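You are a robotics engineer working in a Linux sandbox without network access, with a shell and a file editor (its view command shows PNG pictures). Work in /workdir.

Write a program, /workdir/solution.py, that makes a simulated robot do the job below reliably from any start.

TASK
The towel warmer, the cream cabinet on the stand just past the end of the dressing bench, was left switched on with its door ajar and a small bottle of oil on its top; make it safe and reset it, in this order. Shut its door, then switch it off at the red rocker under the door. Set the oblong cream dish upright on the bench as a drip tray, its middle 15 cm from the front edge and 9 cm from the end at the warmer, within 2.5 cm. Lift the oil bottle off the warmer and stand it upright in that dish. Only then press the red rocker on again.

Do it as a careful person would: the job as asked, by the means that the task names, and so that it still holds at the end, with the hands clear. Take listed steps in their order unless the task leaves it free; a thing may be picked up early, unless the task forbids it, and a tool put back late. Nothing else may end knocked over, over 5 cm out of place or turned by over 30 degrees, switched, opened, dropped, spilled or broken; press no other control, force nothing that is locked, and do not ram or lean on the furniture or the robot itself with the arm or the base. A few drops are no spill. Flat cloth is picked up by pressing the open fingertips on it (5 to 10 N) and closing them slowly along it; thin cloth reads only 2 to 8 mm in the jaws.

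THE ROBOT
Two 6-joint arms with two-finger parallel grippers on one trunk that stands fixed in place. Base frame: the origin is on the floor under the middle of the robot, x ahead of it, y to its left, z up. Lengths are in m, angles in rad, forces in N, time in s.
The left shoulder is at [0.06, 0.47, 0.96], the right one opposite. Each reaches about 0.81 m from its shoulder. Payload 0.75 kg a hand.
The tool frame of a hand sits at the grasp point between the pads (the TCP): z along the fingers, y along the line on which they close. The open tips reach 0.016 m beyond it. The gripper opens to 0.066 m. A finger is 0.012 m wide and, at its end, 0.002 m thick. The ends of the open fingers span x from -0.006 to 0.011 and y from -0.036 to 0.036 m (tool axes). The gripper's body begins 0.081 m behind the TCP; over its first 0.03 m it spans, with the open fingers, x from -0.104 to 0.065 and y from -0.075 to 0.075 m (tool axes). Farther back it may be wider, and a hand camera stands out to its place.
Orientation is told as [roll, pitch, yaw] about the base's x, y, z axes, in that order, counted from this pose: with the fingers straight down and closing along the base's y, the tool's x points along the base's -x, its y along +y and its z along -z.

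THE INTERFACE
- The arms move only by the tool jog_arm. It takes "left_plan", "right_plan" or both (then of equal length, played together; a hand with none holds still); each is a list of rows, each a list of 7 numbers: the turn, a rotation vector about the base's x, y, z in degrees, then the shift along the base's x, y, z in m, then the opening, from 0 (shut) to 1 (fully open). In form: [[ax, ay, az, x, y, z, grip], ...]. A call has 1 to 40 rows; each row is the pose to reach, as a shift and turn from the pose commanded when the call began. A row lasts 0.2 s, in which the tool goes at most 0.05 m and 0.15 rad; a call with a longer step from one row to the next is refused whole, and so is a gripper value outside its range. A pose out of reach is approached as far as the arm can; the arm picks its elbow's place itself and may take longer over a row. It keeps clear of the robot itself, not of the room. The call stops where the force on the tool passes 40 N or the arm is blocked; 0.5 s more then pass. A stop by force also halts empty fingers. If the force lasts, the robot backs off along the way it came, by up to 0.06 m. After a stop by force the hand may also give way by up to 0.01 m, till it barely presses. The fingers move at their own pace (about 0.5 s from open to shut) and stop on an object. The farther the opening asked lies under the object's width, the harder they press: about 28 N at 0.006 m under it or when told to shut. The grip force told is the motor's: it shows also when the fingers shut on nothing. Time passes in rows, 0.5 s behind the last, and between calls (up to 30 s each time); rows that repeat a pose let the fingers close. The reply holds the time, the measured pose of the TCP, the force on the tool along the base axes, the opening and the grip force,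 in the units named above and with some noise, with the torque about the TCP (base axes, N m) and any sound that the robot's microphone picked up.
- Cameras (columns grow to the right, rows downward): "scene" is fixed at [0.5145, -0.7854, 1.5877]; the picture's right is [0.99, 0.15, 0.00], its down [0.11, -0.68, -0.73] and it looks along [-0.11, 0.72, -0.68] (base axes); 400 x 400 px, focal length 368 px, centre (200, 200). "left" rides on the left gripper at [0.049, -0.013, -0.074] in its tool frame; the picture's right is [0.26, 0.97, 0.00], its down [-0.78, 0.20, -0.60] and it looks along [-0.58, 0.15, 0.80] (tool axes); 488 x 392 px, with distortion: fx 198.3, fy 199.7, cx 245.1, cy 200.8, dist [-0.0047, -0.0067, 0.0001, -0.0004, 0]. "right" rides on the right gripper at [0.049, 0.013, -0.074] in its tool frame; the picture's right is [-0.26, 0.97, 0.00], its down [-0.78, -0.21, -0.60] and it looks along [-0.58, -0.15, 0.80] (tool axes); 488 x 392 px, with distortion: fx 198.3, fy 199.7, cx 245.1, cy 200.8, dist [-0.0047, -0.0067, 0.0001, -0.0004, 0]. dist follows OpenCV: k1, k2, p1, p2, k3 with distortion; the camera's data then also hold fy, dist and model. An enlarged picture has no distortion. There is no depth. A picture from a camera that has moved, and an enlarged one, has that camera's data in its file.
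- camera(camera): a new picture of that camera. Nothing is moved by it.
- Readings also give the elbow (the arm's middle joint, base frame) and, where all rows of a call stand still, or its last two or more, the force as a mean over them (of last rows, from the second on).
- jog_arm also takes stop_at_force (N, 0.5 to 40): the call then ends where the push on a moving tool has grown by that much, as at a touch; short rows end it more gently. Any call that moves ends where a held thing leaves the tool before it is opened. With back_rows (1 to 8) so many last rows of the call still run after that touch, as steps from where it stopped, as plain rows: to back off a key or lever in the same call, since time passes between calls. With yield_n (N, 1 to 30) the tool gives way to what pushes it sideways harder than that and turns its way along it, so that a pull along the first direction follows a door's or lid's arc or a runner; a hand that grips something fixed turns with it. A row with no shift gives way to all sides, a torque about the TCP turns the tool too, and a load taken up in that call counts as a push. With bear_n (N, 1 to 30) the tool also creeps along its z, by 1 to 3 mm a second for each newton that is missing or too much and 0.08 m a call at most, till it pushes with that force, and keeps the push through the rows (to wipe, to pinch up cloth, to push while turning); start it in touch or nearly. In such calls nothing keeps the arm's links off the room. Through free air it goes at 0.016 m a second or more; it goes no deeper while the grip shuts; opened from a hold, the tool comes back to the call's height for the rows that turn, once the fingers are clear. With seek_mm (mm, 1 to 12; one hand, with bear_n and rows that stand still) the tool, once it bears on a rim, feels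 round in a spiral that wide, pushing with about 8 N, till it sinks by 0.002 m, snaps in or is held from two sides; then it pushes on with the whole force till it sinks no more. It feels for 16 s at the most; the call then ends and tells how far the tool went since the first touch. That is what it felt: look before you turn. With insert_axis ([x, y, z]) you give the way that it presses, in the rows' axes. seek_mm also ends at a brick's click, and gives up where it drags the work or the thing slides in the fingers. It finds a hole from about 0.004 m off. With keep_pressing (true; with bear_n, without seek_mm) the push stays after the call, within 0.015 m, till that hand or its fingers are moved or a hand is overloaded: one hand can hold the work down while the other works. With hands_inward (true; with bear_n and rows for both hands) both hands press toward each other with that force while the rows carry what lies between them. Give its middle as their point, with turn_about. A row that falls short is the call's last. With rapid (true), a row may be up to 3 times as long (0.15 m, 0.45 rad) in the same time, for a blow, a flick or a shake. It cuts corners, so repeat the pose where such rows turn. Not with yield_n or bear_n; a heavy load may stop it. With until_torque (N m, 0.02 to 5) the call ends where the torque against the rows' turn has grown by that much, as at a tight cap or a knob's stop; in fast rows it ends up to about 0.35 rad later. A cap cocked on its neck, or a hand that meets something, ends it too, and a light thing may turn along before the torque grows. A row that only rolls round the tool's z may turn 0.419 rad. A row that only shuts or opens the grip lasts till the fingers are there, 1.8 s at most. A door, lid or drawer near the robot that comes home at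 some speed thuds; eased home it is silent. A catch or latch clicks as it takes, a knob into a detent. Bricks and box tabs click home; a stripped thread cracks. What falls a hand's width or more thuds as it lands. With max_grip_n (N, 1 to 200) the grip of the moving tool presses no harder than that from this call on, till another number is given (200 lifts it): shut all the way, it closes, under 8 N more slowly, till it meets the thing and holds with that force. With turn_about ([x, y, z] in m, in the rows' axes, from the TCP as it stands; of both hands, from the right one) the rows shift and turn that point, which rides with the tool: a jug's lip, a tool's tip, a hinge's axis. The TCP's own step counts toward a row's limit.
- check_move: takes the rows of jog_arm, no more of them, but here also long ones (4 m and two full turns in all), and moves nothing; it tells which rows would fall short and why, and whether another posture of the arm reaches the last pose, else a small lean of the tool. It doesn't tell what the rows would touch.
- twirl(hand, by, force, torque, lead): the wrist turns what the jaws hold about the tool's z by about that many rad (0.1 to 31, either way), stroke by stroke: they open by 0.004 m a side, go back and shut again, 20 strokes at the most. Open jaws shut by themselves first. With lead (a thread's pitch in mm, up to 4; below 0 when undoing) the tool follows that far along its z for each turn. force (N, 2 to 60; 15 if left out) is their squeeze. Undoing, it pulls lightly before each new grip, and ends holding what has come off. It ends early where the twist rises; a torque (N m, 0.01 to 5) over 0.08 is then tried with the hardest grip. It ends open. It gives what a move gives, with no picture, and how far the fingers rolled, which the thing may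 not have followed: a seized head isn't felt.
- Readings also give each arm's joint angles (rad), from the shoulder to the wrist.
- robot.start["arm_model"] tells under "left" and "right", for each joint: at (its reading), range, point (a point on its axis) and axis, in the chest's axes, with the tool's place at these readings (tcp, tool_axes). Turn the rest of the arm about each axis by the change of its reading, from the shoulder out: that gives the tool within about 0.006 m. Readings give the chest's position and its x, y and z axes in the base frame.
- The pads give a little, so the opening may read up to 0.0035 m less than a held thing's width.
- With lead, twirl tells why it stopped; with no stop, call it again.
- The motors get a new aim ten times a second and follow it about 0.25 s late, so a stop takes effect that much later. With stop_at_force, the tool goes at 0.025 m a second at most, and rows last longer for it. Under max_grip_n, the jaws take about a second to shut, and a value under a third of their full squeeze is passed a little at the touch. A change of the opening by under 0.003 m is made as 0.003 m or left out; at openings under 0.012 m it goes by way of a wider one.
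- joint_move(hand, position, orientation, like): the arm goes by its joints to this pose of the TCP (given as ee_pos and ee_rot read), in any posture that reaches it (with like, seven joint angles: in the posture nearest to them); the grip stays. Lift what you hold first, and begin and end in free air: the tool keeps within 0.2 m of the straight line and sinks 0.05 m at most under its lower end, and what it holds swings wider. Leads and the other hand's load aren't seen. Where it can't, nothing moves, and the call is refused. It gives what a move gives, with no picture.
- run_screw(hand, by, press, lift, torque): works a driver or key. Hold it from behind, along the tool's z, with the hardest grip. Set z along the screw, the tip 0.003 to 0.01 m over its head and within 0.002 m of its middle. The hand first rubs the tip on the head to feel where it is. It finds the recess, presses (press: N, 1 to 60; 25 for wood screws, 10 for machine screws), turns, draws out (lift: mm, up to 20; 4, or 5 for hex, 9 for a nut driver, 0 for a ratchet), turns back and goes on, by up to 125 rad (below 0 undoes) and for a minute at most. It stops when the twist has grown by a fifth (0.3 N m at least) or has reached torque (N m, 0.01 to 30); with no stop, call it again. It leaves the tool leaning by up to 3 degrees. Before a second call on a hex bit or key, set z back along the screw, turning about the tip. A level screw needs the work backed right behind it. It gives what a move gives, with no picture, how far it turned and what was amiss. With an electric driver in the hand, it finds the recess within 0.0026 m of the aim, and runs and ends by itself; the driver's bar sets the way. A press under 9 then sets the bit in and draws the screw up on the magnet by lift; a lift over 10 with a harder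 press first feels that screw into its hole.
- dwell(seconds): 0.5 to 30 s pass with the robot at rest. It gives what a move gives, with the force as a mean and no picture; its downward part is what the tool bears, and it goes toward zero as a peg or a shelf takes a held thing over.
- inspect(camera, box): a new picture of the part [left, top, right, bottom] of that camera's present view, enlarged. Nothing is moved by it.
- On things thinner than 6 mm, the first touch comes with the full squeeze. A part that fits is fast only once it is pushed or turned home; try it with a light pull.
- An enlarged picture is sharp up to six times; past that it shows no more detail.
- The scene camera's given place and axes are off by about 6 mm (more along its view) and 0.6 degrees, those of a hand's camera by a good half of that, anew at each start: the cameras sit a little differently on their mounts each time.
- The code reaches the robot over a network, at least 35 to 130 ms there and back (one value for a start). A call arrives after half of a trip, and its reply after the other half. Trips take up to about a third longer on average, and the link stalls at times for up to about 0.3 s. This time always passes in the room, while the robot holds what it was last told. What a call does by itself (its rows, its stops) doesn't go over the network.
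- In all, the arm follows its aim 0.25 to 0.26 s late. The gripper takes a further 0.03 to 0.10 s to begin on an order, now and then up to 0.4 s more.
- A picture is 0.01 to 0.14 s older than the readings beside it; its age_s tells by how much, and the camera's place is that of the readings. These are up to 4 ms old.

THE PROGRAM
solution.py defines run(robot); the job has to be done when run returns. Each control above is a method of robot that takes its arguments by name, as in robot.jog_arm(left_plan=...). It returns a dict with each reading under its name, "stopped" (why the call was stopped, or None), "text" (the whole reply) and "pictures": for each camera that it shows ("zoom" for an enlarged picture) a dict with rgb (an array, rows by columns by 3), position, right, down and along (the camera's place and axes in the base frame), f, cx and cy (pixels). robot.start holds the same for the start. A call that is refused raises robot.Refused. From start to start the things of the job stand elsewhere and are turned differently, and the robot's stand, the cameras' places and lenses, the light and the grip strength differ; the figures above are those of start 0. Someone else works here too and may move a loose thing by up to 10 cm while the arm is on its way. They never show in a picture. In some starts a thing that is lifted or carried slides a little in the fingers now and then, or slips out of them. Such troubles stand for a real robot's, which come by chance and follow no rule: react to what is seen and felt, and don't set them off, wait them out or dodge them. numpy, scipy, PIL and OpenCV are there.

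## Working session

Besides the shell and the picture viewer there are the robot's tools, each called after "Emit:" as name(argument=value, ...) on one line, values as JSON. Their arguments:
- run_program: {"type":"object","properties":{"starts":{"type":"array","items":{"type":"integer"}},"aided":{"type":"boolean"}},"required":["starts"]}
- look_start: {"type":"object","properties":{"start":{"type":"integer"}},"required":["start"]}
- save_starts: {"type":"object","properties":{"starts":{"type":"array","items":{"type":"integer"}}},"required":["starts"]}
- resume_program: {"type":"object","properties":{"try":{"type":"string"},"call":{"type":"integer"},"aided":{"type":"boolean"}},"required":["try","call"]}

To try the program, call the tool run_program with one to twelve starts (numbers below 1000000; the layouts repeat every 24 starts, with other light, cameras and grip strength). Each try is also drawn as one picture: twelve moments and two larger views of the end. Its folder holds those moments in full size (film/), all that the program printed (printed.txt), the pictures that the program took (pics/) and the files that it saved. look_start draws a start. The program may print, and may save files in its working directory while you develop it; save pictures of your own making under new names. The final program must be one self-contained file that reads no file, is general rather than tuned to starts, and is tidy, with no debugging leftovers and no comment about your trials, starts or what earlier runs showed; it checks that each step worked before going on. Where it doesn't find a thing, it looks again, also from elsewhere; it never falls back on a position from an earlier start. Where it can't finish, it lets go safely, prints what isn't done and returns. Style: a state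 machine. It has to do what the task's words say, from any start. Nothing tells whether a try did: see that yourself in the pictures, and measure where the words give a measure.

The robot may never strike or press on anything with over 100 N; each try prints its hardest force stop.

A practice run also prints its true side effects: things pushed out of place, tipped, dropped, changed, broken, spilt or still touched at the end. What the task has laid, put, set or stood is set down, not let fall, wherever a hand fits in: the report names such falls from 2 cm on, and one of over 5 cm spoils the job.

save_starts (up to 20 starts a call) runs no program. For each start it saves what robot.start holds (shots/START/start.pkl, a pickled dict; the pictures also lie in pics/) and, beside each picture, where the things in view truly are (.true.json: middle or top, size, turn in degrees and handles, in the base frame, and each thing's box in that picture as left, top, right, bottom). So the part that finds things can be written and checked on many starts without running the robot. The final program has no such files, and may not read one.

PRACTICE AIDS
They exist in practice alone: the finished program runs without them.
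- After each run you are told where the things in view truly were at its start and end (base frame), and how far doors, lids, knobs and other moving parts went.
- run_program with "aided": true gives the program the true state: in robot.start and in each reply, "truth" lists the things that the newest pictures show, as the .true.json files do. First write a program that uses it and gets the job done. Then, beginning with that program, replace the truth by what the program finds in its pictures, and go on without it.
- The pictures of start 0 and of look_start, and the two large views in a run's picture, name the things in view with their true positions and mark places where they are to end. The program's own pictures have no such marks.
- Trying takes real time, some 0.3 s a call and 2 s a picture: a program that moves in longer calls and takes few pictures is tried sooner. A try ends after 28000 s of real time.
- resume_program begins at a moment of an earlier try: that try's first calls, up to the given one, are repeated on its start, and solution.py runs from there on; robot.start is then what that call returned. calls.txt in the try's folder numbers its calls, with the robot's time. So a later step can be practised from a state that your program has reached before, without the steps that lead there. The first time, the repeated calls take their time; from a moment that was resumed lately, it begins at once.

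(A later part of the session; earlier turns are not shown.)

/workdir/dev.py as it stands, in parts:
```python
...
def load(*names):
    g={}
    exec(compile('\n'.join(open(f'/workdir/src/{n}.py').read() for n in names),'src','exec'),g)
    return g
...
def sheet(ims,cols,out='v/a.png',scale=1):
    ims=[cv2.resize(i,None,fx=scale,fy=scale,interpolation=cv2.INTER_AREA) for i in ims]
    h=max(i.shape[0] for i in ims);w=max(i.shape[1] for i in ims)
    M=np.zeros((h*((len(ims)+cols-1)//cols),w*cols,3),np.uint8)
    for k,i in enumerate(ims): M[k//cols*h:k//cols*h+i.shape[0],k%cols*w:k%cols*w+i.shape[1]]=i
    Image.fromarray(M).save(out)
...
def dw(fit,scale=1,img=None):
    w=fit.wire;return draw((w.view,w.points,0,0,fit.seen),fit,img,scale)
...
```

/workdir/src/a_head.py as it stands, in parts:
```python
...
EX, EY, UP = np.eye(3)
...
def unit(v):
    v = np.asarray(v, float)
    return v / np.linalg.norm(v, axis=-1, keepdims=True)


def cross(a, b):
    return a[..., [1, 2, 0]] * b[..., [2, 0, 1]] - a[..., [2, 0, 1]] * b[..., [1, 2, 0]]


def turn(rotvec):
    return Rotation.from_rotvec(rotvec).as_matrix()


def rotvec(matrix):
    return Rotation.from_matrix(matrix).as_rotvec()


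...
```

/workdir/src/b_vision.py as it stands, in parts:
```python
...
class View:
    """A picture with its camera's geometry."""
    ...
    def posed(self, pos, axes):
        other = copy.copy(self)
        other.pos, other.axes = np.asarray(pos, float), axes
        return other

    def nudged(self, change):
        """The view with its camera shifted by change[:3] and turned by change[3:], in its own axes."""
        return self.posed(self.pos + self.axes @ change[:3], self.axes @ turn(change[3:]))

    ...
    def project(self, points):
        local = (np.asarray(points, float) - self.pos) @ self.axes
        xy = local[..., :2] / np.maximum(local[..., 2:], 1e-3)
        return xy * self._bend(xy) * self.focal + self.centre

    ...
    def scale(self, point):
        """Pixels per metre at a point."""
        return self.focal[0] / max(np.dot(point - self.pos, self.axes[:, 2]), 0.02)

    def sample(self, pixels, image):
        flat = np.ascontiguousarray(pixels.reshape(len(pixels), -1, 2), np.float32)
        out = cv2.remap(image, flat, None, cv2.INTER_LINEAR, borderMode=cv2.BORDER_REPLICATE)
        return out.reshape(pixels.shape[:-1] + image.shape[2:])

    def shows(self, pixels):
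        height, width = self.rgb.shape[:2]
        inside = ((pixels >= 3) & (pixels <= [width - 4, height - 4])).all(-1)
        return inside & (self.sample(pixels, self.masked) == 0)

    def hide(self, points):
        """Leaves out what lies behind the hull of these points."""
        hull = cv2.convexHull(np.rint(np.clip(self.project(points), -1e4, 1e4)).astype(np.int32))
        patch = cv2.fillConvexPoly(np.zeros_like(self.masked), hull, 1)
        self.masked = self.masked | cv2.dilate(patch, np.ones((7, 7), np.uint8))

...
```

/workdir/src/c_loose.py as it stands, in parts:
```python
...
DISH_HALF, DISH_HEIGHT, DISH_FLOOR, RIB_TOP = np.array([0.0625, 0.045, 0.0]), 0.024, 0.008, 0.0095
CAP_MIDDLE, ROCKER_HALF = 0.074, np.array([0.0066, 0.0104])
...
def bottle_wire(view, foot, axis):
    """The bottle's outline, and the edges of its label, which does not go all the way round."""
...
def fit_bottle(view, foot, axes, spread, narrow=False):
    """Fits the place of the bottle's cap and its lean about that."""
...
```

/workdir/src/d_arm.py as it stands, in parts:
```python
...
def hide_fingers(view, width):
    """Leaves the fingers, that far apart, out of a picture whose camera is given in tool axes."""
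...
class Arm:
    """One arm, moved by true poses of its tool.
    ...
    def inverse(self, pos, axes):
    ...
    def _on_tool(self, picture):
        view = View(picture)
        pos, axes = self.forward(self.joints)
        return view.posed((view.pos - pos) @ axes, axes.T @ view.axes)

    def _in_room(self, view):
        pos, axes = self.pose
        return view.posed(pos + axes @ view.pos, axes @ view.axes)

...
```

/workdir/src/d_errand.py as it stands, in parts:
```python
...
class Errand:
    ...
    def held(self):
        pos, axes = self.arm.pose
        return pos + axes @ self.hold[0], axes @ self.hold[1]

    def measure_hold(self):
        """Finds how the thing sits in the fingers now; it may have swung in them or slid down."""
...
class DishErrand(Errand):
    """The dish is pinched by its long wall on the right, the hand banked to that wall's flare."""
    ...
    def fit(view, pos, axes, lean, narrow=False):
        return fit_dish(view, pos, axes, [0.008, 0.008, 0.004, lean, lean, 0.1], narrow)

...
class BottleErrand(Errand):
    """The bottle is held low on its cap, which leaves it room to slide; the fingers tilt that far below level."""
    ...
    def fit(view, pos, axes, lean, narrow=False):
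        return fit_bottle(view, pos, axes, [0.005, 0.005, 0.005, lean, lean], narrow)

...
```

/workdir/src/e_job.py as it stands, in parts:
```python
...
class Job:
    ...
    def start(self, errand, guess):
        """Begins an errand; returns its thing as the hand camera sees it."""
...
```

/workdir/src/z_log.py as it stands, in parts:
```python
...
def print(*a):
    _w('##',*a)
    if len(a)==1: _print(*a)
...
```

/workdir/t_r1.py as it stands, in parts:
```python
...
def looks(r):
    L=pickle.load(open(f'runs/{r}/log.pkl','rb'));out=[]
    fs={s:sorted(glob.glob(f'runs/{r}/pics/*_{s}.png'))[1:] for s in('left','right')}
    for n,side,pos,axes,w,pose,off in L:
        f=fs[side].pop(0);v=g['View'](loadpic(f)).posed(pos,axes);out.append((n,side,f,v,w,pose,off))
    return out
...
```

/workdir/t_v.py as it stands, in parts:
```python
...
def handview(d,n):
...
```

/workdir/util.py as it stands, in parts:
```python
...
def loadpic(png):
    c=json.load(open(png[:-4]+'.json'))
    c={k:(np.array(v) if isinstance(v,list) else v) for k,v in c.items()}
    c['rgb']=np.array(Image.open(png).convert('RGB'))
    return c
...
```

```bash
cd /workdir; cat > t_125.py <<'E'
from dev import *
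g=load('a_head','b_vision','c_things','c_loose','d_arm','d_errand','e_job');globals().update(g)
class R: start=start(125)
arm=Arm(R,'right',-1.1)
LOG=pickle.load(open('runs/031_start125/log.pkl','rb'));arm.offsets=[x for x in LOG if x[1]=='right'][-1][-1]
m=arm._on_tool(R.start['pictures']['right'])
d='runs/030_start125/pics/'
def view(f,w=0.0197):
    p=loadpic(d+f+'.png');v=View(p)
    if 'right' in f:
        A=v.axes@m.axes.T;arm.joints=arm.inverse(v.pos-A@m.pos,A)
    return arm._in_room(hide_fingers(arm._on_tool(p).nudged(arm.nudge),w))
ims=[]
e=BottleErrand(arm,0.8)
dish=np.array([0.555,-0.026,0.85]);
for z,r in ((202,203),(206,207),(221,222),(234,235),(247,248),(260,261),(273,274),(288,289)):
    v=view(f'{r}_right');zv=view(f'{z}_zoom')
    tcp,tool=arm.pose
    if e.hold is None: e.hold=(tool.T@(np.array([-0.003,-0.004,-0.067])),tool.T)
    e.close_look=lambda: zv
    e.measure_hold();foot,ax=e.held()
    s=e.fit(zv,foot,ax,0.1)
    v.hide(bottle_wire(v,foot,ax[:,2]).points)
    D=DishErrand.fit(v,dish,np.eye(3),0.01)
    if r>203: dish=D.pos
    print(z,'tcp',tcp,'tilt',np.degrees(np.arcsin(-tool[2,2])).round(1),'hold',e.hold[0]*1e3,'foot',foot,'up',ax[:,2].round(3),round(s.support,2),'dish',D.pos,round(D.support,2),'miss',((foot-D.pos-RIB_TOP*UP)*1e3).round(1))
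    ims+=[cv2.resize(dw(s.fit),(488,392)),dw(D.fit)]
sheet(ims[4:],4,scale=0.85)
E
python t_125.py
```

```text
202 tcp [0.4854 0.011  0.9629] tilt 38.1 hold [58.3551  3.7638 38.3174] foot [0.4824 0.0058 0.8933] up [-0.075 -0.071  0.995] 0.92 dish [ 0.5543 -0.0279  0.8496] 0.9 miss [-71.9  33.7  34.2]
206 tcp [ 0.5639 -0.0174  0.9597] tilt 44.7 hold [57.638   4.0112 39.4973] foot [ 0.5551 -0.0263  0.8908] up [-0.011 -0.02   1.   ] 0.83 dish [ 0.5556 -0.0273  0.849 ] 0.46 miss [-0.5  1.  32.3]
221 tcp [ 0.5655 -0.0168  0.9279] tilt 44.0 hold [52.4508 -0.2268 44.5196] foot [ 0.5646 -0.0224  0.8594] up [-0.18  -0.07   0.981] 0.86 dish [ 0.555  -0.0273  0.8498] 0.6 miss [9.6 4.9 0.1]
234 tcp [ 0.5624 -0.0219  0.9278] tilt 44.8 hold [59.052   3.6194 37.3095] foot [ 0.5488 -0.0294  0.8597] up [ 0.052 -0.024  0.998] 0.76 dish [ 0.5558 -0.0271  0.8493] 0.6 miss [-7.  -2.3  0.9]
247 tcp [ 0.5659 -0.0184  0.9274] tilt 46.6 hold [53.9857 -0.1053 43.1338] foot [ 0.5607 -0.0268  0.859 ] up [-0.092 -0.008  0.996] 0.83 dish [ 0.5549 -0.0272  0.8499] 0.6 miss [ 5.7  0.4 -0.4]
260 tcp [ 0.5624 -0.0211  0.9283] tilt 43.9 hold [59.0812  3.4153 37.0001] foot [ 0.5495 -0.0282  0.8601] up [ 0.035 -0.031  0.999] 0.7 dish [ 0.5558 -0.027   0.8495] 0.63 miss [-6.3 -1.2  1.1]
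273 tcp [ 0.562  -0.0194  0.9301] tilt 36.5 hold [58.31    4.1333 38.0886] foot [ 0.5595 -0.0228  0.8604] up [-0.111 -0.104  0.988] 0.83 dish [ 0.5544 -0.0273  0.8502] 0.65 miss [5.1 4.5 0.8]
288 tcp [ 0.5656 -0.0207  0.9266] tilt 51.5 hold [63.0941  3.7655 33.1298] foot [ 0.5394 -0.034   0.8616] up [0.252 0.085 0.964] 0.78 dish [ 0.5554 -0.0268  0.8494] 0.59 miss [-16.1  -7.3   2.6]
```

View /workdir/v/a.png

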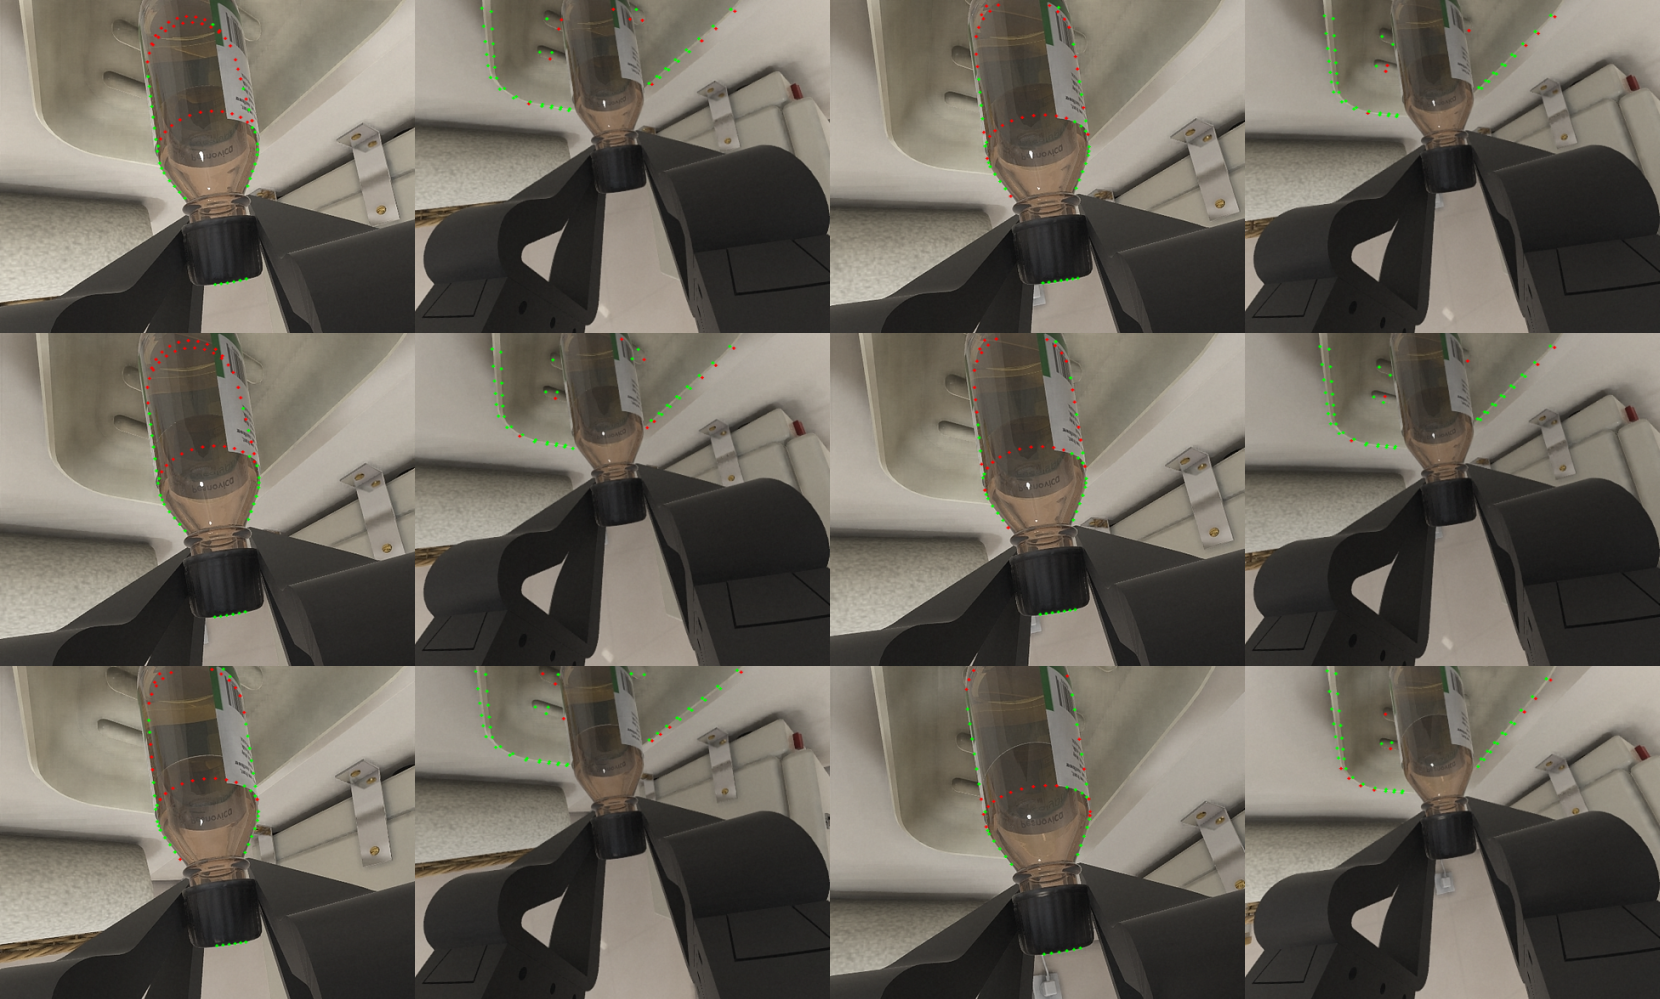

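```bash
cd /workdir; cat > mkholds.py <<'E'
from dev import *
import re,sys
g=load('a_head','b_vision','c_things','c_loose','d_arm');globals().update(g)
def arr(s): return np.array([float(x) for x in re.findall(r'-?\d+\.?\d*(?:e-?\d+)?',s)])
out=[]
for d in sorted(sum([glob.glob(f'runs/{r}_*') for r in sys.argv[1:]],[])):
    try: L=open(d+'/log.txt').read().split('\n');Z=pickle.load(open(d+'/zlog.pkl','rb'));LOG=pickle.load(open(d+'/log.pkl','rb'))
    except Exception: continue
    fs=[];skip=0
    for f in sorted(glob.glob(d+'/pics/*.png')):
        if f.endswith('scene.png') and '/000_' not in f: skip=4
        elif f.endswith('zoom.png'):
            if skip: skip-=1
            else: fs.append(f)
    if len(fs)!=len(Z): print('skip',d,len(fs),len(Z));continue
    Z={z[0]:(f,z) for f,z in zip(fs,Z)};LG={x[0]:x for x in LOG}
    T={};cur=None;last=None
    for l in L:
        m=re.match(r'\s+truth (bottle|lid) (\[[^\]]*\]) (\S+)',l)
        if m: T[m[1]]=(arr(m[2]),float(m[3]));continue
        m=re.match(r'\[(\d+)\] follow bottle \(array\((\[.*?\])',l)
        if m and int(m[1]) in LG: last=(arr(m[2]),LG[int(m[1])][5],dict(T));cur=None
        m=re.match(r'\[(\d+)\] hold bottle .* up=(\[.*?\]) foot=(\[.*?\])',l)
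        if m and last and int(m[1]) in Z:
            if cur is None:
                cur=dict(run=d,foot0=last[0],pose0=last[1],T0=last[2],side=Z[int(m[1])][1][1],seq=[]);out.append(cur)
            f,z=Z[int(m[1])]
            cur['seq'].append(dict(n=int(m[1]),f=f,pos=z[2],axes=z[3],w=z[4],pose=z[5],T=dict(T),up=arr(m[2]),foot=arr(m[3])))
pickle.dump(out,open('holds2.pkl','wb'))
print(len(out),sum(len(c['seq']) for c in out))
for side in('left','right'):
    e=[]
    for c in out:
        if c['side']==side:
            for s in c['seq']:
                u=unit(s['T']['lid'][0]-s['T']['bottle'][0]);e.append(np.degrees(np.linalg.norm(u-s['up'])))
    print(side,len(e),np.percentile(e,[50,75,90,95,99,100]).round(1))
E
python mkholds.py 022 025 026 027 028 029 031
```

```text
118 623
left 285 [ 1.1  1.7  3.9  4.8  5.8 11.2]
right 338 [0.9 1.4 1.8 2.1 2.4 9.2]
```

```bash
cd /workdir; cat > ev_hold.py <<'E'
from dev import *
import sys,time
g=load('a_head','b_vision','c_things','c_loose','d_arm','d_errand','e_job');globals().update(g)
cv2.setNumThreads(1)
DATA=pickle.load(open('holds2.pkl','rb'))
def zview(s):
    v=View(loadpic(s['f']));p,R=s['pose']
    return hide_fingers(v.posed((s['pos']-p)@R,R.T@s['axes']),s['w']).posed(s['pos'],s['axes'])
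def add125():
    class R: start=start(125)
    arm=Arm(R,'right',-1.1)
    LOG=pickle.load(open('runs/031_start125/log.pkl','rb'));arm.offsets=[x for x in LOG if x[1]=='right'][-1][-1]
    m=arm._on_tool(R.start['pictures']['right']);d='runs/030_start125/pics/'
    v=View(loadpic(d+'193_right.png'));A=v.axes@m.axes.T;arm.joints=arm.inverse(v.pos-A@m.pos,A)
    v=arm._in_room(hide_fingers(arm._on_tool(loadpic(d+'193_right.png')).nudged(arm.nudge),0.0656))
    b=fit_bottle(v,np.array([0.457,0.1194,0.7992]),np.eye(3),[0.005]*3+[0.01]*2,True)
    zm=arm._on_tool(loadpic(d+'193_right.png')).nudged(arm.nudge);p,Rr=arm.pose
    c=dict(run='030_125',foot0=b.pos,pose0=arm.pose,side='right',seq=[])
    for n in (198,200,202,206,209,221,224,234,238,247,250,260,263,273,276,288):
        c['seq'].append(dict(n=n,f=d+f'{n}_zoom.png',pos=p+Rr@zm.pos,axes=Rr@zm.axes,w=0.0197,pose=(p,Rr),T=None))
    return c
DATA.append(add125())
def evaluate(measure,sel=None,show=3.2):
    E={'left':[],'right':[]};t0=time.time()
    for k,c in enumerate(DATA):
        if sel and not sel(k,c): continue
        p,R=c['pose0'];hold=(R.T@(c['foot0']-p),R.T);es=[];fz=[]
        for s in c['seq']:
            v=zview(s);p,R=s['pose'];hold=measure(v,s['pose'],hold)
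            up=R@hold[1][:,2];foot=p+R@hold[0]
            if s['T']:
                u=unit(s['T']['lid'][0]-s['T']['bottle'][0]);cap=s['T']['lid'][0]
                bias=c['foot0']+0.0745*UP-c['T0']['lid'][0]
                dz=(foot+0.0745*up-cap-bias)[2]*1e3
            else: u=UP;dz=(foot-c['foot0'])[2]*1e3
            es.append(np.degrees(np.linalg.norm(u-up)));fz.append(dz)
        if c['seq'][0]['T']: E[c['side']]+=list(zip(es,np.abs(fz)))
        if max(es)>show or np.abs(fz).max()>5 or not c['seq'][0]['T']: print(k,c['run'][-12:],c['side'],np.round(es).astype(int).tolist(),np.round(fz).astype(int).tolist())
    for side,e in E.items():
        if e: e=np.array(e);print(side,len(e),'lean',np.percentile(e[:,0],[50,75,90,95,99,100]).round(1),'dz',np.percentile(e[:,1],[50,90,99,100]).round(1))
    print('time',round(time.time()-t0))
def current(view,pose,hold):
    tcp,tool=pose;pos,axes=tcp+tool@hold[0],tool@hold[1]
    swings=turn(np.outer([0.0,0.09,-0.09,0.18,-0.18,0.3,-0.3],tool[:,1]))
    fits=[BottleErrand.fit(view,tcp+s@(pos-tcp)-sl*UP,s@axes,0.1) for sl,s in itertools.product((0,.01,.02),swings)]
    best=max(fits,key=lambda s:s.fit.hits.sum())
    return (tool.T@(best.pos-tcp),tool.T@best.axes) if best.support>.45 else hold
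def make(side_lean=0.1,cost=0.0,miss=0.0,lean=0.1,narrow=(False,),slides=(0,.01,.02),sw=(0.0,0.09,-0.09,0.18,-0.18,0.3,-0.3),stay=0):
    def m(view,pose,hold):
        tcp,tool=pose;pos,axes=tcp+tool@hold[0],tool@hold[1]
        z=axes[:,2];x=unit(cross(tool[:,1],z));axes=np.array([x,cross(z,x),z]).T
        swings=turn(np.outer(sw,tool[:,1]))
        fits=[fit_bottle(view,tcp+s@(pos-tcp)-sl*UP,s@axes,[.005,.005,.005,side_lean,lean],nr) for sl,s,nr in itertools.product(slides,swings,narrow)]
        if stay: fits.append(fit_bottle(view,pos,axes,[.002,.002,.002,0.01,0.02],True))
        def score(s): return s.fit.hits.sum()-miss*(s.fit.seen&~s.fit.hits).sum()-cost*min(np.degrees(np.linalg.norm(s.axes[:,2]-z)),10)
        best=max(fits,key=score)
        return (tool.T@(best.pos-tcp),tool.T@best.axes) if best.support>.45 else hold
    return m
if __name__=='__main__':
    evaluate(eval(sys.argv[1]))
E
(python ev_hold.py current > v/e1.txt 2>&1 &  python ev_hold.py "make(side_lean=0.02,cost=0.7,stay=1)" > v/e2.txt 2>&1; wait); cat v/e1.txt; echo; cat v/e2.txt
```

```text
14 /022_start59 left [4, 6, 3, 5, 5] [0, 0, -1, 1, 0]
18 /022_start61 left [4, 2, 2, 6, 2] [0, -1, -1, 0, 0]
23 25_start1002 left [3, 3, 2, 1, 1] [1, 0, 0, 0, 0]
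38 /026_start63 left [1, 2, 4, 1, 1] [0, -2, -2, -1, -1]
40 /026_start64 left [5, 2, 2, 1, 1] [0, -1, -2, -1, -1]
53 /026_start72 right [5, 0, 0, 2, 1] [-2, 0, 1, 0, 0]
54 /026_start73 left [1, 0, 5, 1, 2] [0, -1, 1, -1, 0]
66 /027_start77 left [5, 4, 4, 4, 2] [1, 1, 1, 2, 2]
70 /027_start79 left [4, 5, 5, 5, 6] [1, 1, 2, 1, 1]
94 /028_start86 left [5, 5, 6, 1, 5] [1, 1, 1, 0, 1]
96 /028_start87 left [0, 2, 2, 5, 1] [-1, -2, -2, 0, -1]
98 /028_start88 left [6, 2, 4, 5, 1] [1, -1, -2, 2, 0]
114 /029_start77 left [3, 1, 2, 2, 11, 6] [0, 0, 0, 1, 4, 2]
116 031_start125 left [4, 1, 0, 2, 0, 0] [1, 1, 1, 2, 1, 1]
117 031_start125 right [7, 0, 0, 1, 1, 1] [-1, 0, 0, 0, 1, 1]
118 030_125 right [9, 4, 6, 7, 4, 10, 14, 5, 10, 12, 13, 13, 8, 7, 10, 4] [1, -3, -2, -2, -3, -2, -2, -2, -2, -2, -2, -2, -2, -2, -2, -2]
left 285 lean [ 1.1  1.7  3.5  4.8  5.9 11.2] dz [0.6 1.8 2.8 3.8]
right 338 lean [0.9 1.4 1.8 2.  2.4 7. ] dz [0.8 1.7 3.8 5. ]
time 404

38 /026_start63 left [1, 2, 4, 1, 1] [0, -2, -1, -1, -1]
94 /028_start86 left [4, 4, 6, 5, 5] [0, 1, 1, 1, 1]
114 /029_start77 left [2, 1, 1, 2, 2, 5] [0, 0, 1, 1, 1, 2]
118 030_125 right [2, 3, 5, 5, 5, 5, 5, 4, 5, 5, 5, 5, 4, 4, 4, 6] [0, -3, -2, -2, -2, -2, -2, -2, -2, -2, -2, -2, -2, -2, -2, -2]
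left 285 lean [1.  1.5 1.9 2.4 4.9 6.1] dz [0.6 1.6 2.5 2.8]
right 338 lean [0.8 1.4 1.8 2.  2.2 2.6] dz [0.8 1.7 3.7 4.7]
time 416
```

```bash
cd /workdir; cat > solution.py <<'E'
def run(robot):
    for t in robot.start.get("truth", []):
        if t["name"] in ("oil dropper bottle", "lid", "soap dish"):
            print(t["name"], t.get("centre"), t.get("tilt"))
    print(robot.start.get("right_ee_pos"), robot.start.get("right_ee_rot"))
E
cat > t_h2.py <<'E'
from ev_hold import *
ims=[]
for k,j in ((94,0),(94,2),(118,3),(38,2)):
    c=DATA[k];s=c['seq'][j];v=zview(s);p,R=c['pose0'];hold=(R.T@(c['foot0']-p),R.T);tcp,tool=s['pose']
    pos,axes=tcp+tool@hold[0],tool@hold[1];z=axes[:,2];x=unit(cross(tool[:,1],z));axes=np.array([x,cross(z,x),z]).T
    u=unit(s['T']['lid'][0]-s['T']['bottle'][0]) if s['T'] else UP
    res=[]
    for a in np.radians([-9,-6,-3,0,3,6,9]):
        S=turn(a*tool[:,1]);f=fit_bottle(v,tcp+S@(pos-tcp),S@axes,[.005,.005,.005,.02,.005],False);res.append(f)
    print(k,j,'true swing',np.degrees(np.arcsin(u@x)).round(1),[(round(float(np.degrees(np.arcsin(f.axes[:,2]@x))),1),int(f.fit.hits.sum()),int(f.fit.seen.sum())) for f in res])
    b=max(res,key=lambda f:f.fit.hits.sum())
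    ims+=[dw(res[3].fit),dw(b.fit)]
sheet(ims,4,scale=0.9)
E
python t_h2.py
```

```text
94 0 true swing -0.4 [(-9.0, 25, 53), (-5.9, 24, 51), (-3.0, 28, 49), (-0.1, 34, 47), (2.9, 24, 48), (5.9, 18, 48), (9.0, 20, 49)]
94 2 true swing 0.3 [(-9.0, 24, 57), (-6.0, 21, 58), (-3.0, 27, 51), (-0.0, 25, 53), (3.0, 23, 52), (6.0, 22, 53), (9.0, 19, 53)]
118 3 true swing -0.0 [(-9.0, 32, 71), (-6.0, 33, 69), (-3.0, 28, 63), (-0.0, 26, 56), (3.0, 30, 52), (6.0, 26, 53), (9.0, 22, 51)]
38 2 true swing 1.0 [(-9.0, 20, 53), (-6.0, 23, 52), (-3.0, 27, 51), (-0.0, 22, 54), (3.0, 21, 52), (6.0, 20, 47), (9.0, 15, 44)]
```

View /workdir/v/a.png

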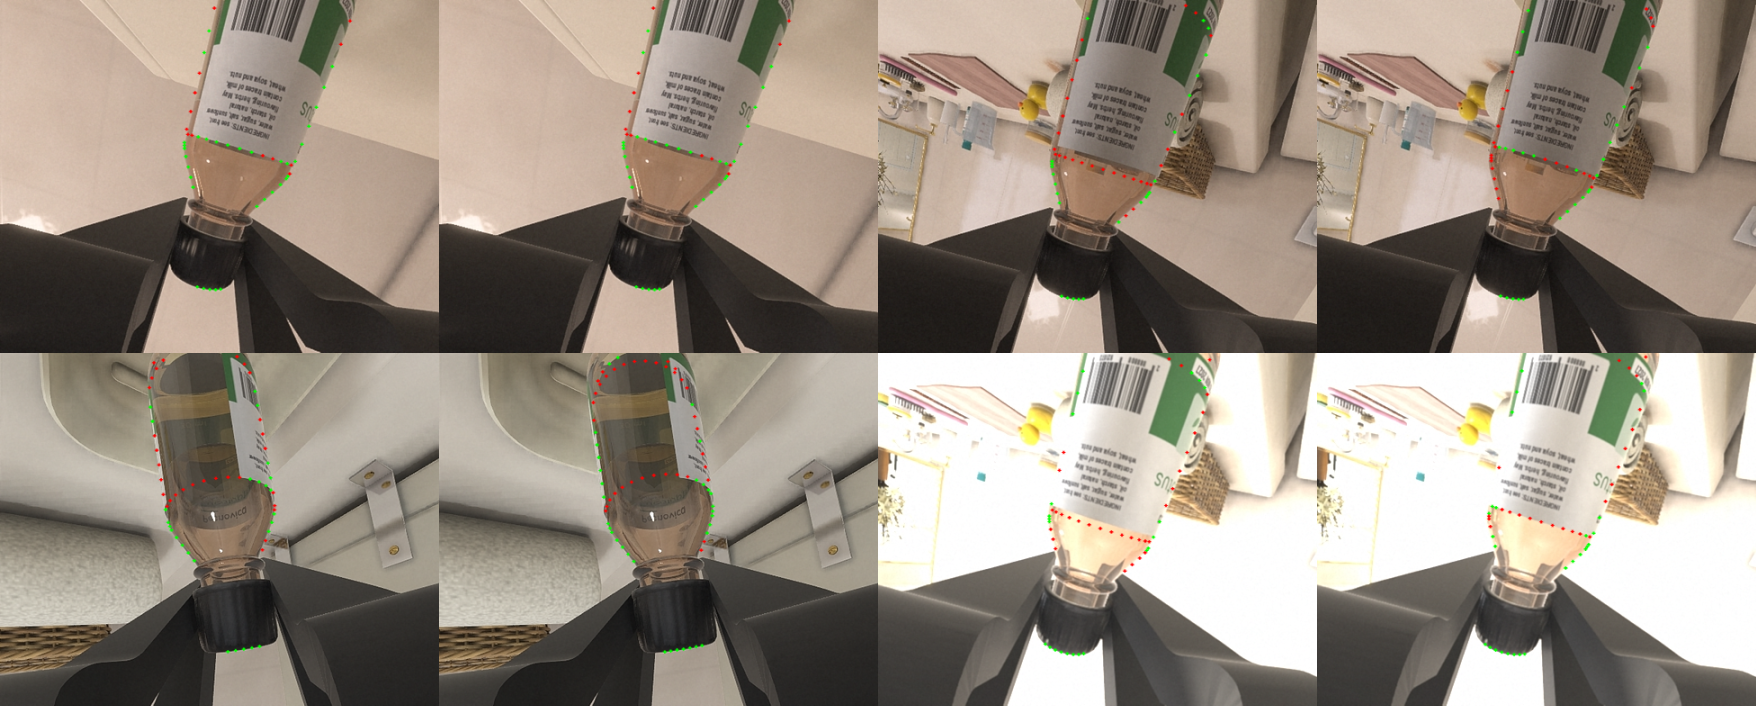

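Emit:
resume_program(try="030_start125", call=180, aided=true)

```text
start 125: the program ran to its end; ended at 203 s after 0 calls; force stops 0; side effects: bath oil/cap is still touched; picture: runs/033_start125/film.png
truly, at the start (base frame, m): towel warmer door middle [0.438, 0.443, 0.999], turned to 25.0 degrees (shut 0.0, open 110.0); soap dish middle [0.602, -0.167, 0.862], turned 180.0 degrees; dressing bench top top [0.79, -0.71, 0.85], turned -180.0 degrees; oil dropper bottle middle [0.58, 0.34, 1.18], turned 180.0 degrees; lid middle [0.58, 0.34, 1.214], turned -180.0 degrees
truly, at the end (base frame, m): towel warmer door middle [0.527, 0.429, 0.999], turned to 0.0 degrees (shut 0.0, open 110.0); towel warmer switch middle [0.528, 0.28, 0.834], turned to -7.0 degrees (shut -7.0, open 7.0); soap dish middle [0.557, -0.031, 0.862], turned 180.0 degrees; oil dropper bottle middle [0.555, -0.032, 0.931], turned 143.0 degrees; lid middle [0.558, -0.029, 0.965], turned 143.0 degrees; cream rolled towel middle [0.75, -0.12, 0.893], turned -90.0 degrees; bench top left drawer middle [0.624, -0.179, 0.634], slid to 0.0 (shut 0.0, open 0.43); guest basket middle [0.99, -0.12, 0.9], turned -180.0 degrees
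truly, parts that move: towel warmer door turns from 0 (shut) to 110 (open) degrees: 25 at the start, 0 to 25 on the way, 0 at the end; bench top left drawer slides from 0 (shut) to 430 (open) mm: 0 at the start, 0 to 0 on the way, 0 at the end; towel warmer switch turns from -7 (shut) to 7 (open) degrees: -7 at the start, -7 to -7 on the way, -7 at the end
soap dish [0.557, -0.031, 0.862] 0
oil dropper bottle [0.555, -0.032, 0.931] 7
lid [0.558, -0.029, 0.965] 7
[0.5628, -0.0163, 0.9597] [-0.098, -0.787, 0.843]
```

```bash
cd /workdir; cp final_a.py solution.py; python mkholds.py 019 020 021 022 025 026 027 028 029 031 >/dev/null; cat > t_h3.py <<'E'
from ev_hold import *
allsw={'left':[],'right':[]}
for k,c in enumerate(DATA[:-1]):
    p0,R0=c['pose0'];z0=R0.T@UP;sw=[];sl=[];sd=[]
    cap0=R0.T@(c['T0']['lid'][0]-p0)
    for s in c['seq']:
        p,R=s['pose'];u=unit(s['T']['lid'][0]-s['T']['bottle'][0]);t=np.radians(s['T']['bottle'][1])
        if np.linalg.norm(u[:2])>0.01: u=np.r_[unit(u[:2])*np.sin(t),np.cos(t)]
        z=R.T@u;r=np.degrees(cross(z0,z));sw.append(r[1]);sd.append(np.hypot(r[0],r[2]));sl.append((R.T@(s['T']['lid'][0]-p)-cap0)@z0*1e3)
    allsw[c['side']]+=list(zip(sw,sd))
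    if np.abs(sw).max()>2.5 or np.abs(sl).max()>4 or max(sd)>3: print(k,c['run'][5:],c['side'],'T0',c['T0']['bottle'][1],'swing',np.round(sw).astype(int).tolist(),'side',np.round(sd).astype(int).tolist(),'slide',np.round(sl).astype(int).tolist())
for s,v in allsw.items(): v=np.abs(v);print(s,len(v),np.percentile(v,[50,90,99,100],axis=0).T.round(1))
E
python t_h3.py
```

```text
6 019_start29 left T0 0.0 swing [0, 0, 1, 0, 1] side [0, 1, 1, 1, 1] slide [-2, -3, -2, -3, -4]
12 019_start33 left T0 0.0 swing [0, -8, -8, -9, -8] side [0, 5, 5, 5, 6] slide [1, -14, -15, -13, -14]
23 019_start40 right T0 0.0 swing [1, 0, 0, 0, 1] side [3, 3, 3, 3, 3] slide [2, 1, 3, 2, 2]
24 019_start40 right T0 8.0 swing [-7, -6, -6, -6, -6] side [2, 2, 1, 1, 1] slide [-1, 0, -3, 0, -1]
26 020_start32 right T0 0.0 swing [0, -2, -3, -3, -3, -2, -2, -2, 0, -1, -1] side [1, 7, 6, 6, 7, 6, 7, 6, 6, 6, 7] slide [0, -1, -1, 0, 0, 1, 1, 1, 1, 0, 0]
30 020_start34 right T0 0.0 swing [1, 0, 0, 0, 2] side [3, 1, 2, 3, 3] slide [-1, 0, 0, 1, 0]
38 020_start44 right T0 0.0 swing [1, -1, 0, 1, 2, 2, 3, 2, 5] side [3, 2, 1, 2, 1, 2, 3, 3, 3] slide [1, 1, 1, -1, 2, 1, 2, 1, 1]
46 020_start48 right T0 0.0 swing [-1, 1, 0, 0, 1, 2, 2, 2, 2, 3, 2] side [2, 3, 2, 2, 1, 2, 2, 1, 2, 3, 2] slide [0, 0, 0, 0, 0, 1, 0, 0, 0, 0, 0]
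51 021_start48 right T0 0.0 swing [1, 0, 1, 0, 3] side [0, 1, 0, 1, 0] slide [-2, -1, -2, -2, -2]
67 022_start41 right T0 0.0 swing [0, 1, 0, 1, 4] side [1, 0, 0, 1, 0] slide [-1, -2, -2, -1, -1]
69 022_start44 right T0 0.0 swing [-1, 3, 2, 3, 4] side [1, 1, 1, 1, 1] slide [1, 0, 1, -1, -1]
70 022_start52 left T0 0.0 swing [1, 0, 0, 0, 1] side [1, 0, 0, 0, 1] slide [-2, -3, -3, -4, -4]
77 022_start57 right T0 0.0 swing [0, -4, -4, -3, -3] side [0, 1, 1, 1, 2] slide [-1, -3, -3, -2, -2]
79 022_start58 right T0 0.0 swing [0, 1, 1, 0, 3, 3, 6] side [0, 1, 0, 0, 1, 1, 1] slide [-1, -1, -1, -1, 0, 0, 0]
80 022_start59 left T0 0.0 swing [0, -6, -6, -6, -6] side [0, 0, 1, 0, 0] slide [1, -6, -5, -6, -7]
84 022_start61 left T0 0.0 swing [-4, -5, -4, -3, -4] side [1, 0, 1, 1, 0] slide [-3, -3, -3, -4, -3]
86 022_start61 right T0 0.0 swing [-3, -3, -4, -3, -3] side [1, 0, 1, 0, 0] slide [-5, -5, -5, -5, -6]
93 025_start1012 left T0 0.0 swing [0, 1, 1, 1, 1] side [1, 0, 1, 1, 2] slide [-3, -3, -4, -5, -4]
95 025_start1012 right T0 12.0 swing [12, 12, 12, 12, 13] side [1, 1, 1, 1, 1] slide [-1, -1, -1, -1, -1]
97 025_start1014 right T0 0.0 swing [1, 0, 0, 0, 0, 0, 0, 0, 3] side [0, 0, 0, 0, 0, 0, 0, 0, 0] slide [-1, -2, -1, -1, -1, -2, -1, 0, -1]
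98 025_start1015 left T0 0.0 swing [0, 0, 1, 0, 1] side [1, 1, 1, 1, 1] slide [-2, -3, -3, -3, -4]
113 026_start68 right T0 0.0 swing [1, 0, 0, -1, 1] side [0, 1, 1, 1, 1] slide [-4, -3, -4, -4, -4]
119 026_start72 right T0 0.0 swing [0, 1, 0, 1, 1] side [1, 1, 1, 2, 1] slide [-2, -5, -6, -5, -4]
120 026_start73 left T0 0.0 swing [1, -7, -7, -7, -7] side [0, 0, 0, 0, 1] slide [0, -8, -11, -9, -9]
129 027_start75 right T0 0.0 swing [-3, -3, -3, -3, -2] side [0, 0, 0, 0, 0] slide [-1, -1, -2, -1, -1]
130 027_start76 left T0 0.0 swing [1, 1, 0, 1, 0] side [0, 1, 1, 0, 0] slide [0, -2, -3, -5, -3]
138 027_start79 right T0 5.0 swing [3, 2, 2, 2, 2] side [0, 0, 0, 1, 0] slide [-3, -3, -3, -4, -4]
146 027_start83 right T0 0.0 swing [1, 0, 0, 0, 3] side [0, 0, 0, 0, 0] slide [0, -1, 0, -2, -1]
156 028_start78 right T0 0.0 swing [-1, -3] side [1, 1] slide [-2, -25]
160 028_start86 left T0 0.0 swing [0, -1, 0, -1, 0] side [1, 0, 0, 0, 1] slide [-5, -5, -6, -6, -6]
left 446 [[0.3 1.  6.9 8.5]
 [0.7 1.6 2.8 5.6]]
right 515 [[ 0.5  2.2  6.6 13. ]
 [ 0.5  1.6  6.5  6.9]]
```

```bash
cd /workdir; sed -i "s/if m and int(m\[1\]) in LG: last=(arr(m\[2\]),LG\[int(m\[1\])\]\[5\],dict(T));cur=None/if m and int(m[1]) in LG: last=(arr(m[2]),LG[int(m[1])][5],dict(T),int(m[1]));cur=None/; s/cur=dict(run=d,foot0/cur=dict(run=d,n0=last[3],foot0/" mkholds.py; python mkholds.py 019 020 021 022 025 026 027 028 029 031
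cat > ev_skin.py <<'E'
from ev_hold import *
from t_v import handview
def refview(c):
    if c['run']=='030_125':
        s=c['seq'][0];v=View(loadpic('runs/030_start125/pics/193_right.png'));p,R=c['pose0']
        return hide_fingers(v.posed((s['pos']-p)@R,R.T@s['axes']),0.0656).posed(s['pos'],s['axes'])
    r=handview(c['run'],c['n0']);return r and r[0]
def detail(view,point,size):
    px=size*view.scale(point);grey=view.tones[...,0]
    return np.tanh((cv2.GaussianBlur(grey,(0,0),px)-cv2.GaussianBlur(grey,(0,0),2.5*px))/P['sat'])
P=dict(sat=0.05,face=0.3,n=500,keep=40,prior=0.004,sizes=(0.0015,0.0015,0.001,0.001,0.0006,0.0006,0.0004,0.0004),spread=[.003,.002,.008,.02,.1,.04])
class Skin:
    def __init__(s,view,foot,axes):
        level,angle=np.mgrid[0.007:0.0835:0.001,0:2*np.pi:0.06].reshape(2,-1,1)
        out=np.cos(angle)*EX+np.sin(angle)*EY
        pts=np.interp(level,[0.0435,0.055,0.06,0.066,0.068],[0.0162,0.0104,0.009,0.009,0.0114])*out+level*UP
        eye=(view.pos-foot)@axes
        px=view.project(pts@axes.T+foot)
        ok=((out*unit(eye-pts)).sum(1)>P['face'])&view.shows(px)
        pts,px=pts[ok],px[ok]
        s.points=pts-CAP_MIDDLE*UP
        s.looks={z:view.sample(px,detail(view,foot+0.045*axes[:,2],z)) for z in set(P['sizes'])}
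    def match(s,view,foot,axes):
        cap=foot+CAP_MIDDLE*axes[:,2];rng=np.random.default_rng(0);spread=np.array(P['spread'])
        mean,cov=np.zeros(6),np.diag(spread**2);ims={z:detail(view,cap-0.03*axes[:,2],z) for z in set(P['sizes'])}
        for i,z in enumerate(P['sizes']):
            tr=np.vstack([np.zeros(6),mean,rng.multivariate_normal(mean,cov,P['n']*(3 if i==0 else 1))])
            idx=rng.permutation(len(s.points))[:700]
            px=view.project(cap+(tr[:,None,:3]+s.points[idx]@turn(tr[:,3:]).transpose(0,2,1))@axes.T)
            a=view.sample(px,ims[z])*view.shows(px);b=s.looks[z][idx]
            like=a@b/np.sqrt((a*a).sum(1)*(b@b)+1e-9)
            sc=like-P['prior']*((tr/spread)**2).sum(1)
            o=np.argsort(-sc)[:P['keep']];mean=tr[o[0]]*.5+.5*tr[o].mean(0);cov=np.cov(tr[o].T)*1.3
        A=axes@turn(mean[3:]);return cap+axes@mean[:3]-CAP_MIDDLE*A[:,2],A,like[o[0]]
def aligned(z,tool):
    x=unit(cross(tool[:,1],z));return np.array([x,cross(z,x),z]).T
def run_eval(sel=lambda k:True,show=3):
    E={'left':[],'right':[]};t0=time.time();n=0
    for k,c in enumerate(DATA):
        if not sel(k) or (c['seq'][0]['T'] and c['T0']['bottle'][1]>1): continue
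        v=refview(c)
        if not v: continue
        p,R=c['pose0'];A=aligned(UP,R);skin=Skin(v,c['foot0'],A);hold=(R.T@(c['foot0']-p),R.T@A);es=[];fz=[];lk=[]
        for s in c['seq']:
            p,R=s['pose'];foot,A,like=skin.match(zview(s),p+R@hold[0],R@hold[1]);hold=(R.T@(foot-p),R.T@A);up=A[:,2];n+=1
            if s['T']:
                u=unit(s['T']['lid'][0]-s['T']['bottle'][0]);t=np.radians(s['T']['bottle'][1])
                if np.linalg.norm(u[:2])>0.01: u=np.r_[unit(u[:2])*np.sin(t),np.cos(t)]
                dz=(foot+0.0745*up-s['T']['lid'][0]-(c['foot0']+0.0745*UP-c['T0']['lid'][0]))[2]*1e3
            else: u=UP;dz=(foot-c['foot0'])[2]*1e3
            es.append(np.degrees(np.linalg.norm(u-up)));fz.append(dz);lk.append(like)
        if c['seq'][0]['T']: E[c['side']]+=list(zip(es,np.abs(fz),lk))
        if max(es)>show or np.abs(fz).max()>5 or not c['seq'][0]['T']: print(k,c['run'][-12:],c['side'],np.round(es).astype(int).tolist(),np.round(fz).astype(int).tolist(),np.round(lk,2).tolist())
    for side,e in E.items():
        if e: e=np.array(e);print(side,len(e),'lean',np.percentile(e[:,0],[50,75,90,95,99,100]).round(1),'dz',np.percentile(e[:,1],[50,90,99,100]).round(1),'like',np.percentile(e[:,2],[0,1,10,50]).round(2))
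    print('time per',(time.time()-t0)/n)
if __name__=='__main__':
    P.update(eval(sys.argv[1]));run_eval(eval(sys.argv[2]))
E
export OMP_NUM_THREADS=1 OPENBLAS_NUM_THREADS=1
(python ev_skin.py "{}" "lambda k:k%4==0 or k==len(DATA)-1" > v/e1.txt 2>&1 &  python ev_skin.py "{}" "lambda k:k%4==1" > v/e2.txt 2>&1; wait); cat v/e1.txt; echo; cat v/e2.txt
```

```text
184 961
left 446 [ 1.2  2.   4.2  5.   5.9 11.2]
right 515 [1.  1.5 1.9 2.1 2.4 9.2]
140 /027_start80 right [3, 3, 2, 2, 2] [-1, 0, -1, -1, 0] [0.4699999988079071, 0.4300000071525574, 0.4300000071525574, 0.41999998688697815, 0.41999998688697815]
184 030_125 right [2, 3, 4, 3, 4, 4, 4, 4, 4, 4, 4, 4, 4, 4, 4, 4] [0, -3, -3, -3, -3, -3, -3, -2, -3, -2, -3, -2, -2, -2, -2, -2] [0.49000000953674316, 0.4699999988079071, 0.4699999988079071, 0.4399999976158142, 0.46000000834465027, 0.47999998927116394, 0.46000000834465027, 0.4699999988079071, 0.49000000953674316, 0.46000000834465027, 0.44999998807907104, 0.4699999988079071, 0.49000000953674316, 0.5, 0.4699999988079071, 0.4300000071525574]
left 162 lean [0.6 1.  1.3 1.5 1.8 2.2] dz [0.5 1.6 2.3 2.9] like [0.43 0.44 0.6  0.68]
right 56 lean [0.8 1.2 2.  2.3 3.2 3.3] dz [0.4 1.3 2.4 2.5] like [0.42 0.42 0.48 0.64]
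time per 0.3990293792170337

69 /022_start44 right [2, 3, 2, 3, 4] [-1, 0, 0, 0, 0] [0.46000000834465027, 0.4699999988079071, 0.46000000834465027, 0.41999998688697815, 0.5]
101 /025_start57 right [4, 5, 4, 4, 3] [-3, -2, -1, -2, -2] [0.4300000071525574, 0.46000000834465027, 0.49000000953674316, 0.5, 0.5]
left 61 lean [0.6 1.  1.3 1.4 1.6 1.7] dz [0.5 1.3 2.2 2.4] like [0.59 0.6  0.64 0.7 ]
right 185 lean [0.7 1.1 1.5 2.4 3.9 4.6] dz [0.6 1.5 2.4 3.4] like [0.42 0.44 0.49 0.61]
time per 0.4000324010848999
```

```bash
cd /workdir; cat > t_h4.py <<'E'
from ev_skin import *
ims=[]
for k,j in ((101,1),(140,0),(69,4),(184,3)):
    c=DATA[k];v=refview(c);p,R=c['pose0'];A=aligned(UP,R);skin=Skin(v,c['foot0'],A);hold=(R.T@(c['foot0']-p),R.T@A)
    print(k,'grasp tilt',np.degrees(np.arcsin(-R[2,2])).round(1))
    s=c['seq'][j];p,R2=s['pose'];z=zview(s);foot,A2,like=skin.match(z,p+R2@hold[0],R2@hold[1])
    A0=R2@hold[1];print('  rot',np.degrees(rotvec(A0.T@A2)).round(1),'cap shift',((foot+CAP_MIDDLE*A2[:,2]-p-R2@hold[0]-CAP_MIDDLE*A0[:,2])@A0*1e3).round(1),like)
    # warp reference into the zoom's frame
    h,w=z.rgb.shape[:2];g=np.dstack(np.meshgrid(np.arange(w),np.arange(h))).reshape(-1,2)
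    rays=z.rays(g)@R2@R.T;px=v.project(v.pos+rays).reshape(h,w,2).astype(np.float32)
    ref=cv2.remap(v.rgb,px,None,cv2.INTER_CUBIC)
    mix=np.dstack([ref[...,1],z.rgb[...,1],z.rgb[...,1]])
    ims+=[ref[:,90:400],z.rgb[:,90:400],mix[:,90:400]]
sheet(ims,6)
E
python t_h4.py
```

```text
101 grasp tilt 49.0
  rot [-2.7  3.3  6.9] cap shift [-0.6 -0.  -4.4] 0.44607198
140 grasp tilt 39.9
  rot [ 1.7 -1.2 -2.8] cap shift [-3.6 -1.3  0.3] 0.46844646
69 grasp tilt 49.0
  rot [ 2.8  3.2 -3.1] cap shift [-6.6  0.5 -0.6] 0.39538676
184 grasp tilt 39.9
  rot [2.6 1.9 1.8] cap shift [-1.4 -3.4 -2.8] 0.42498925
```

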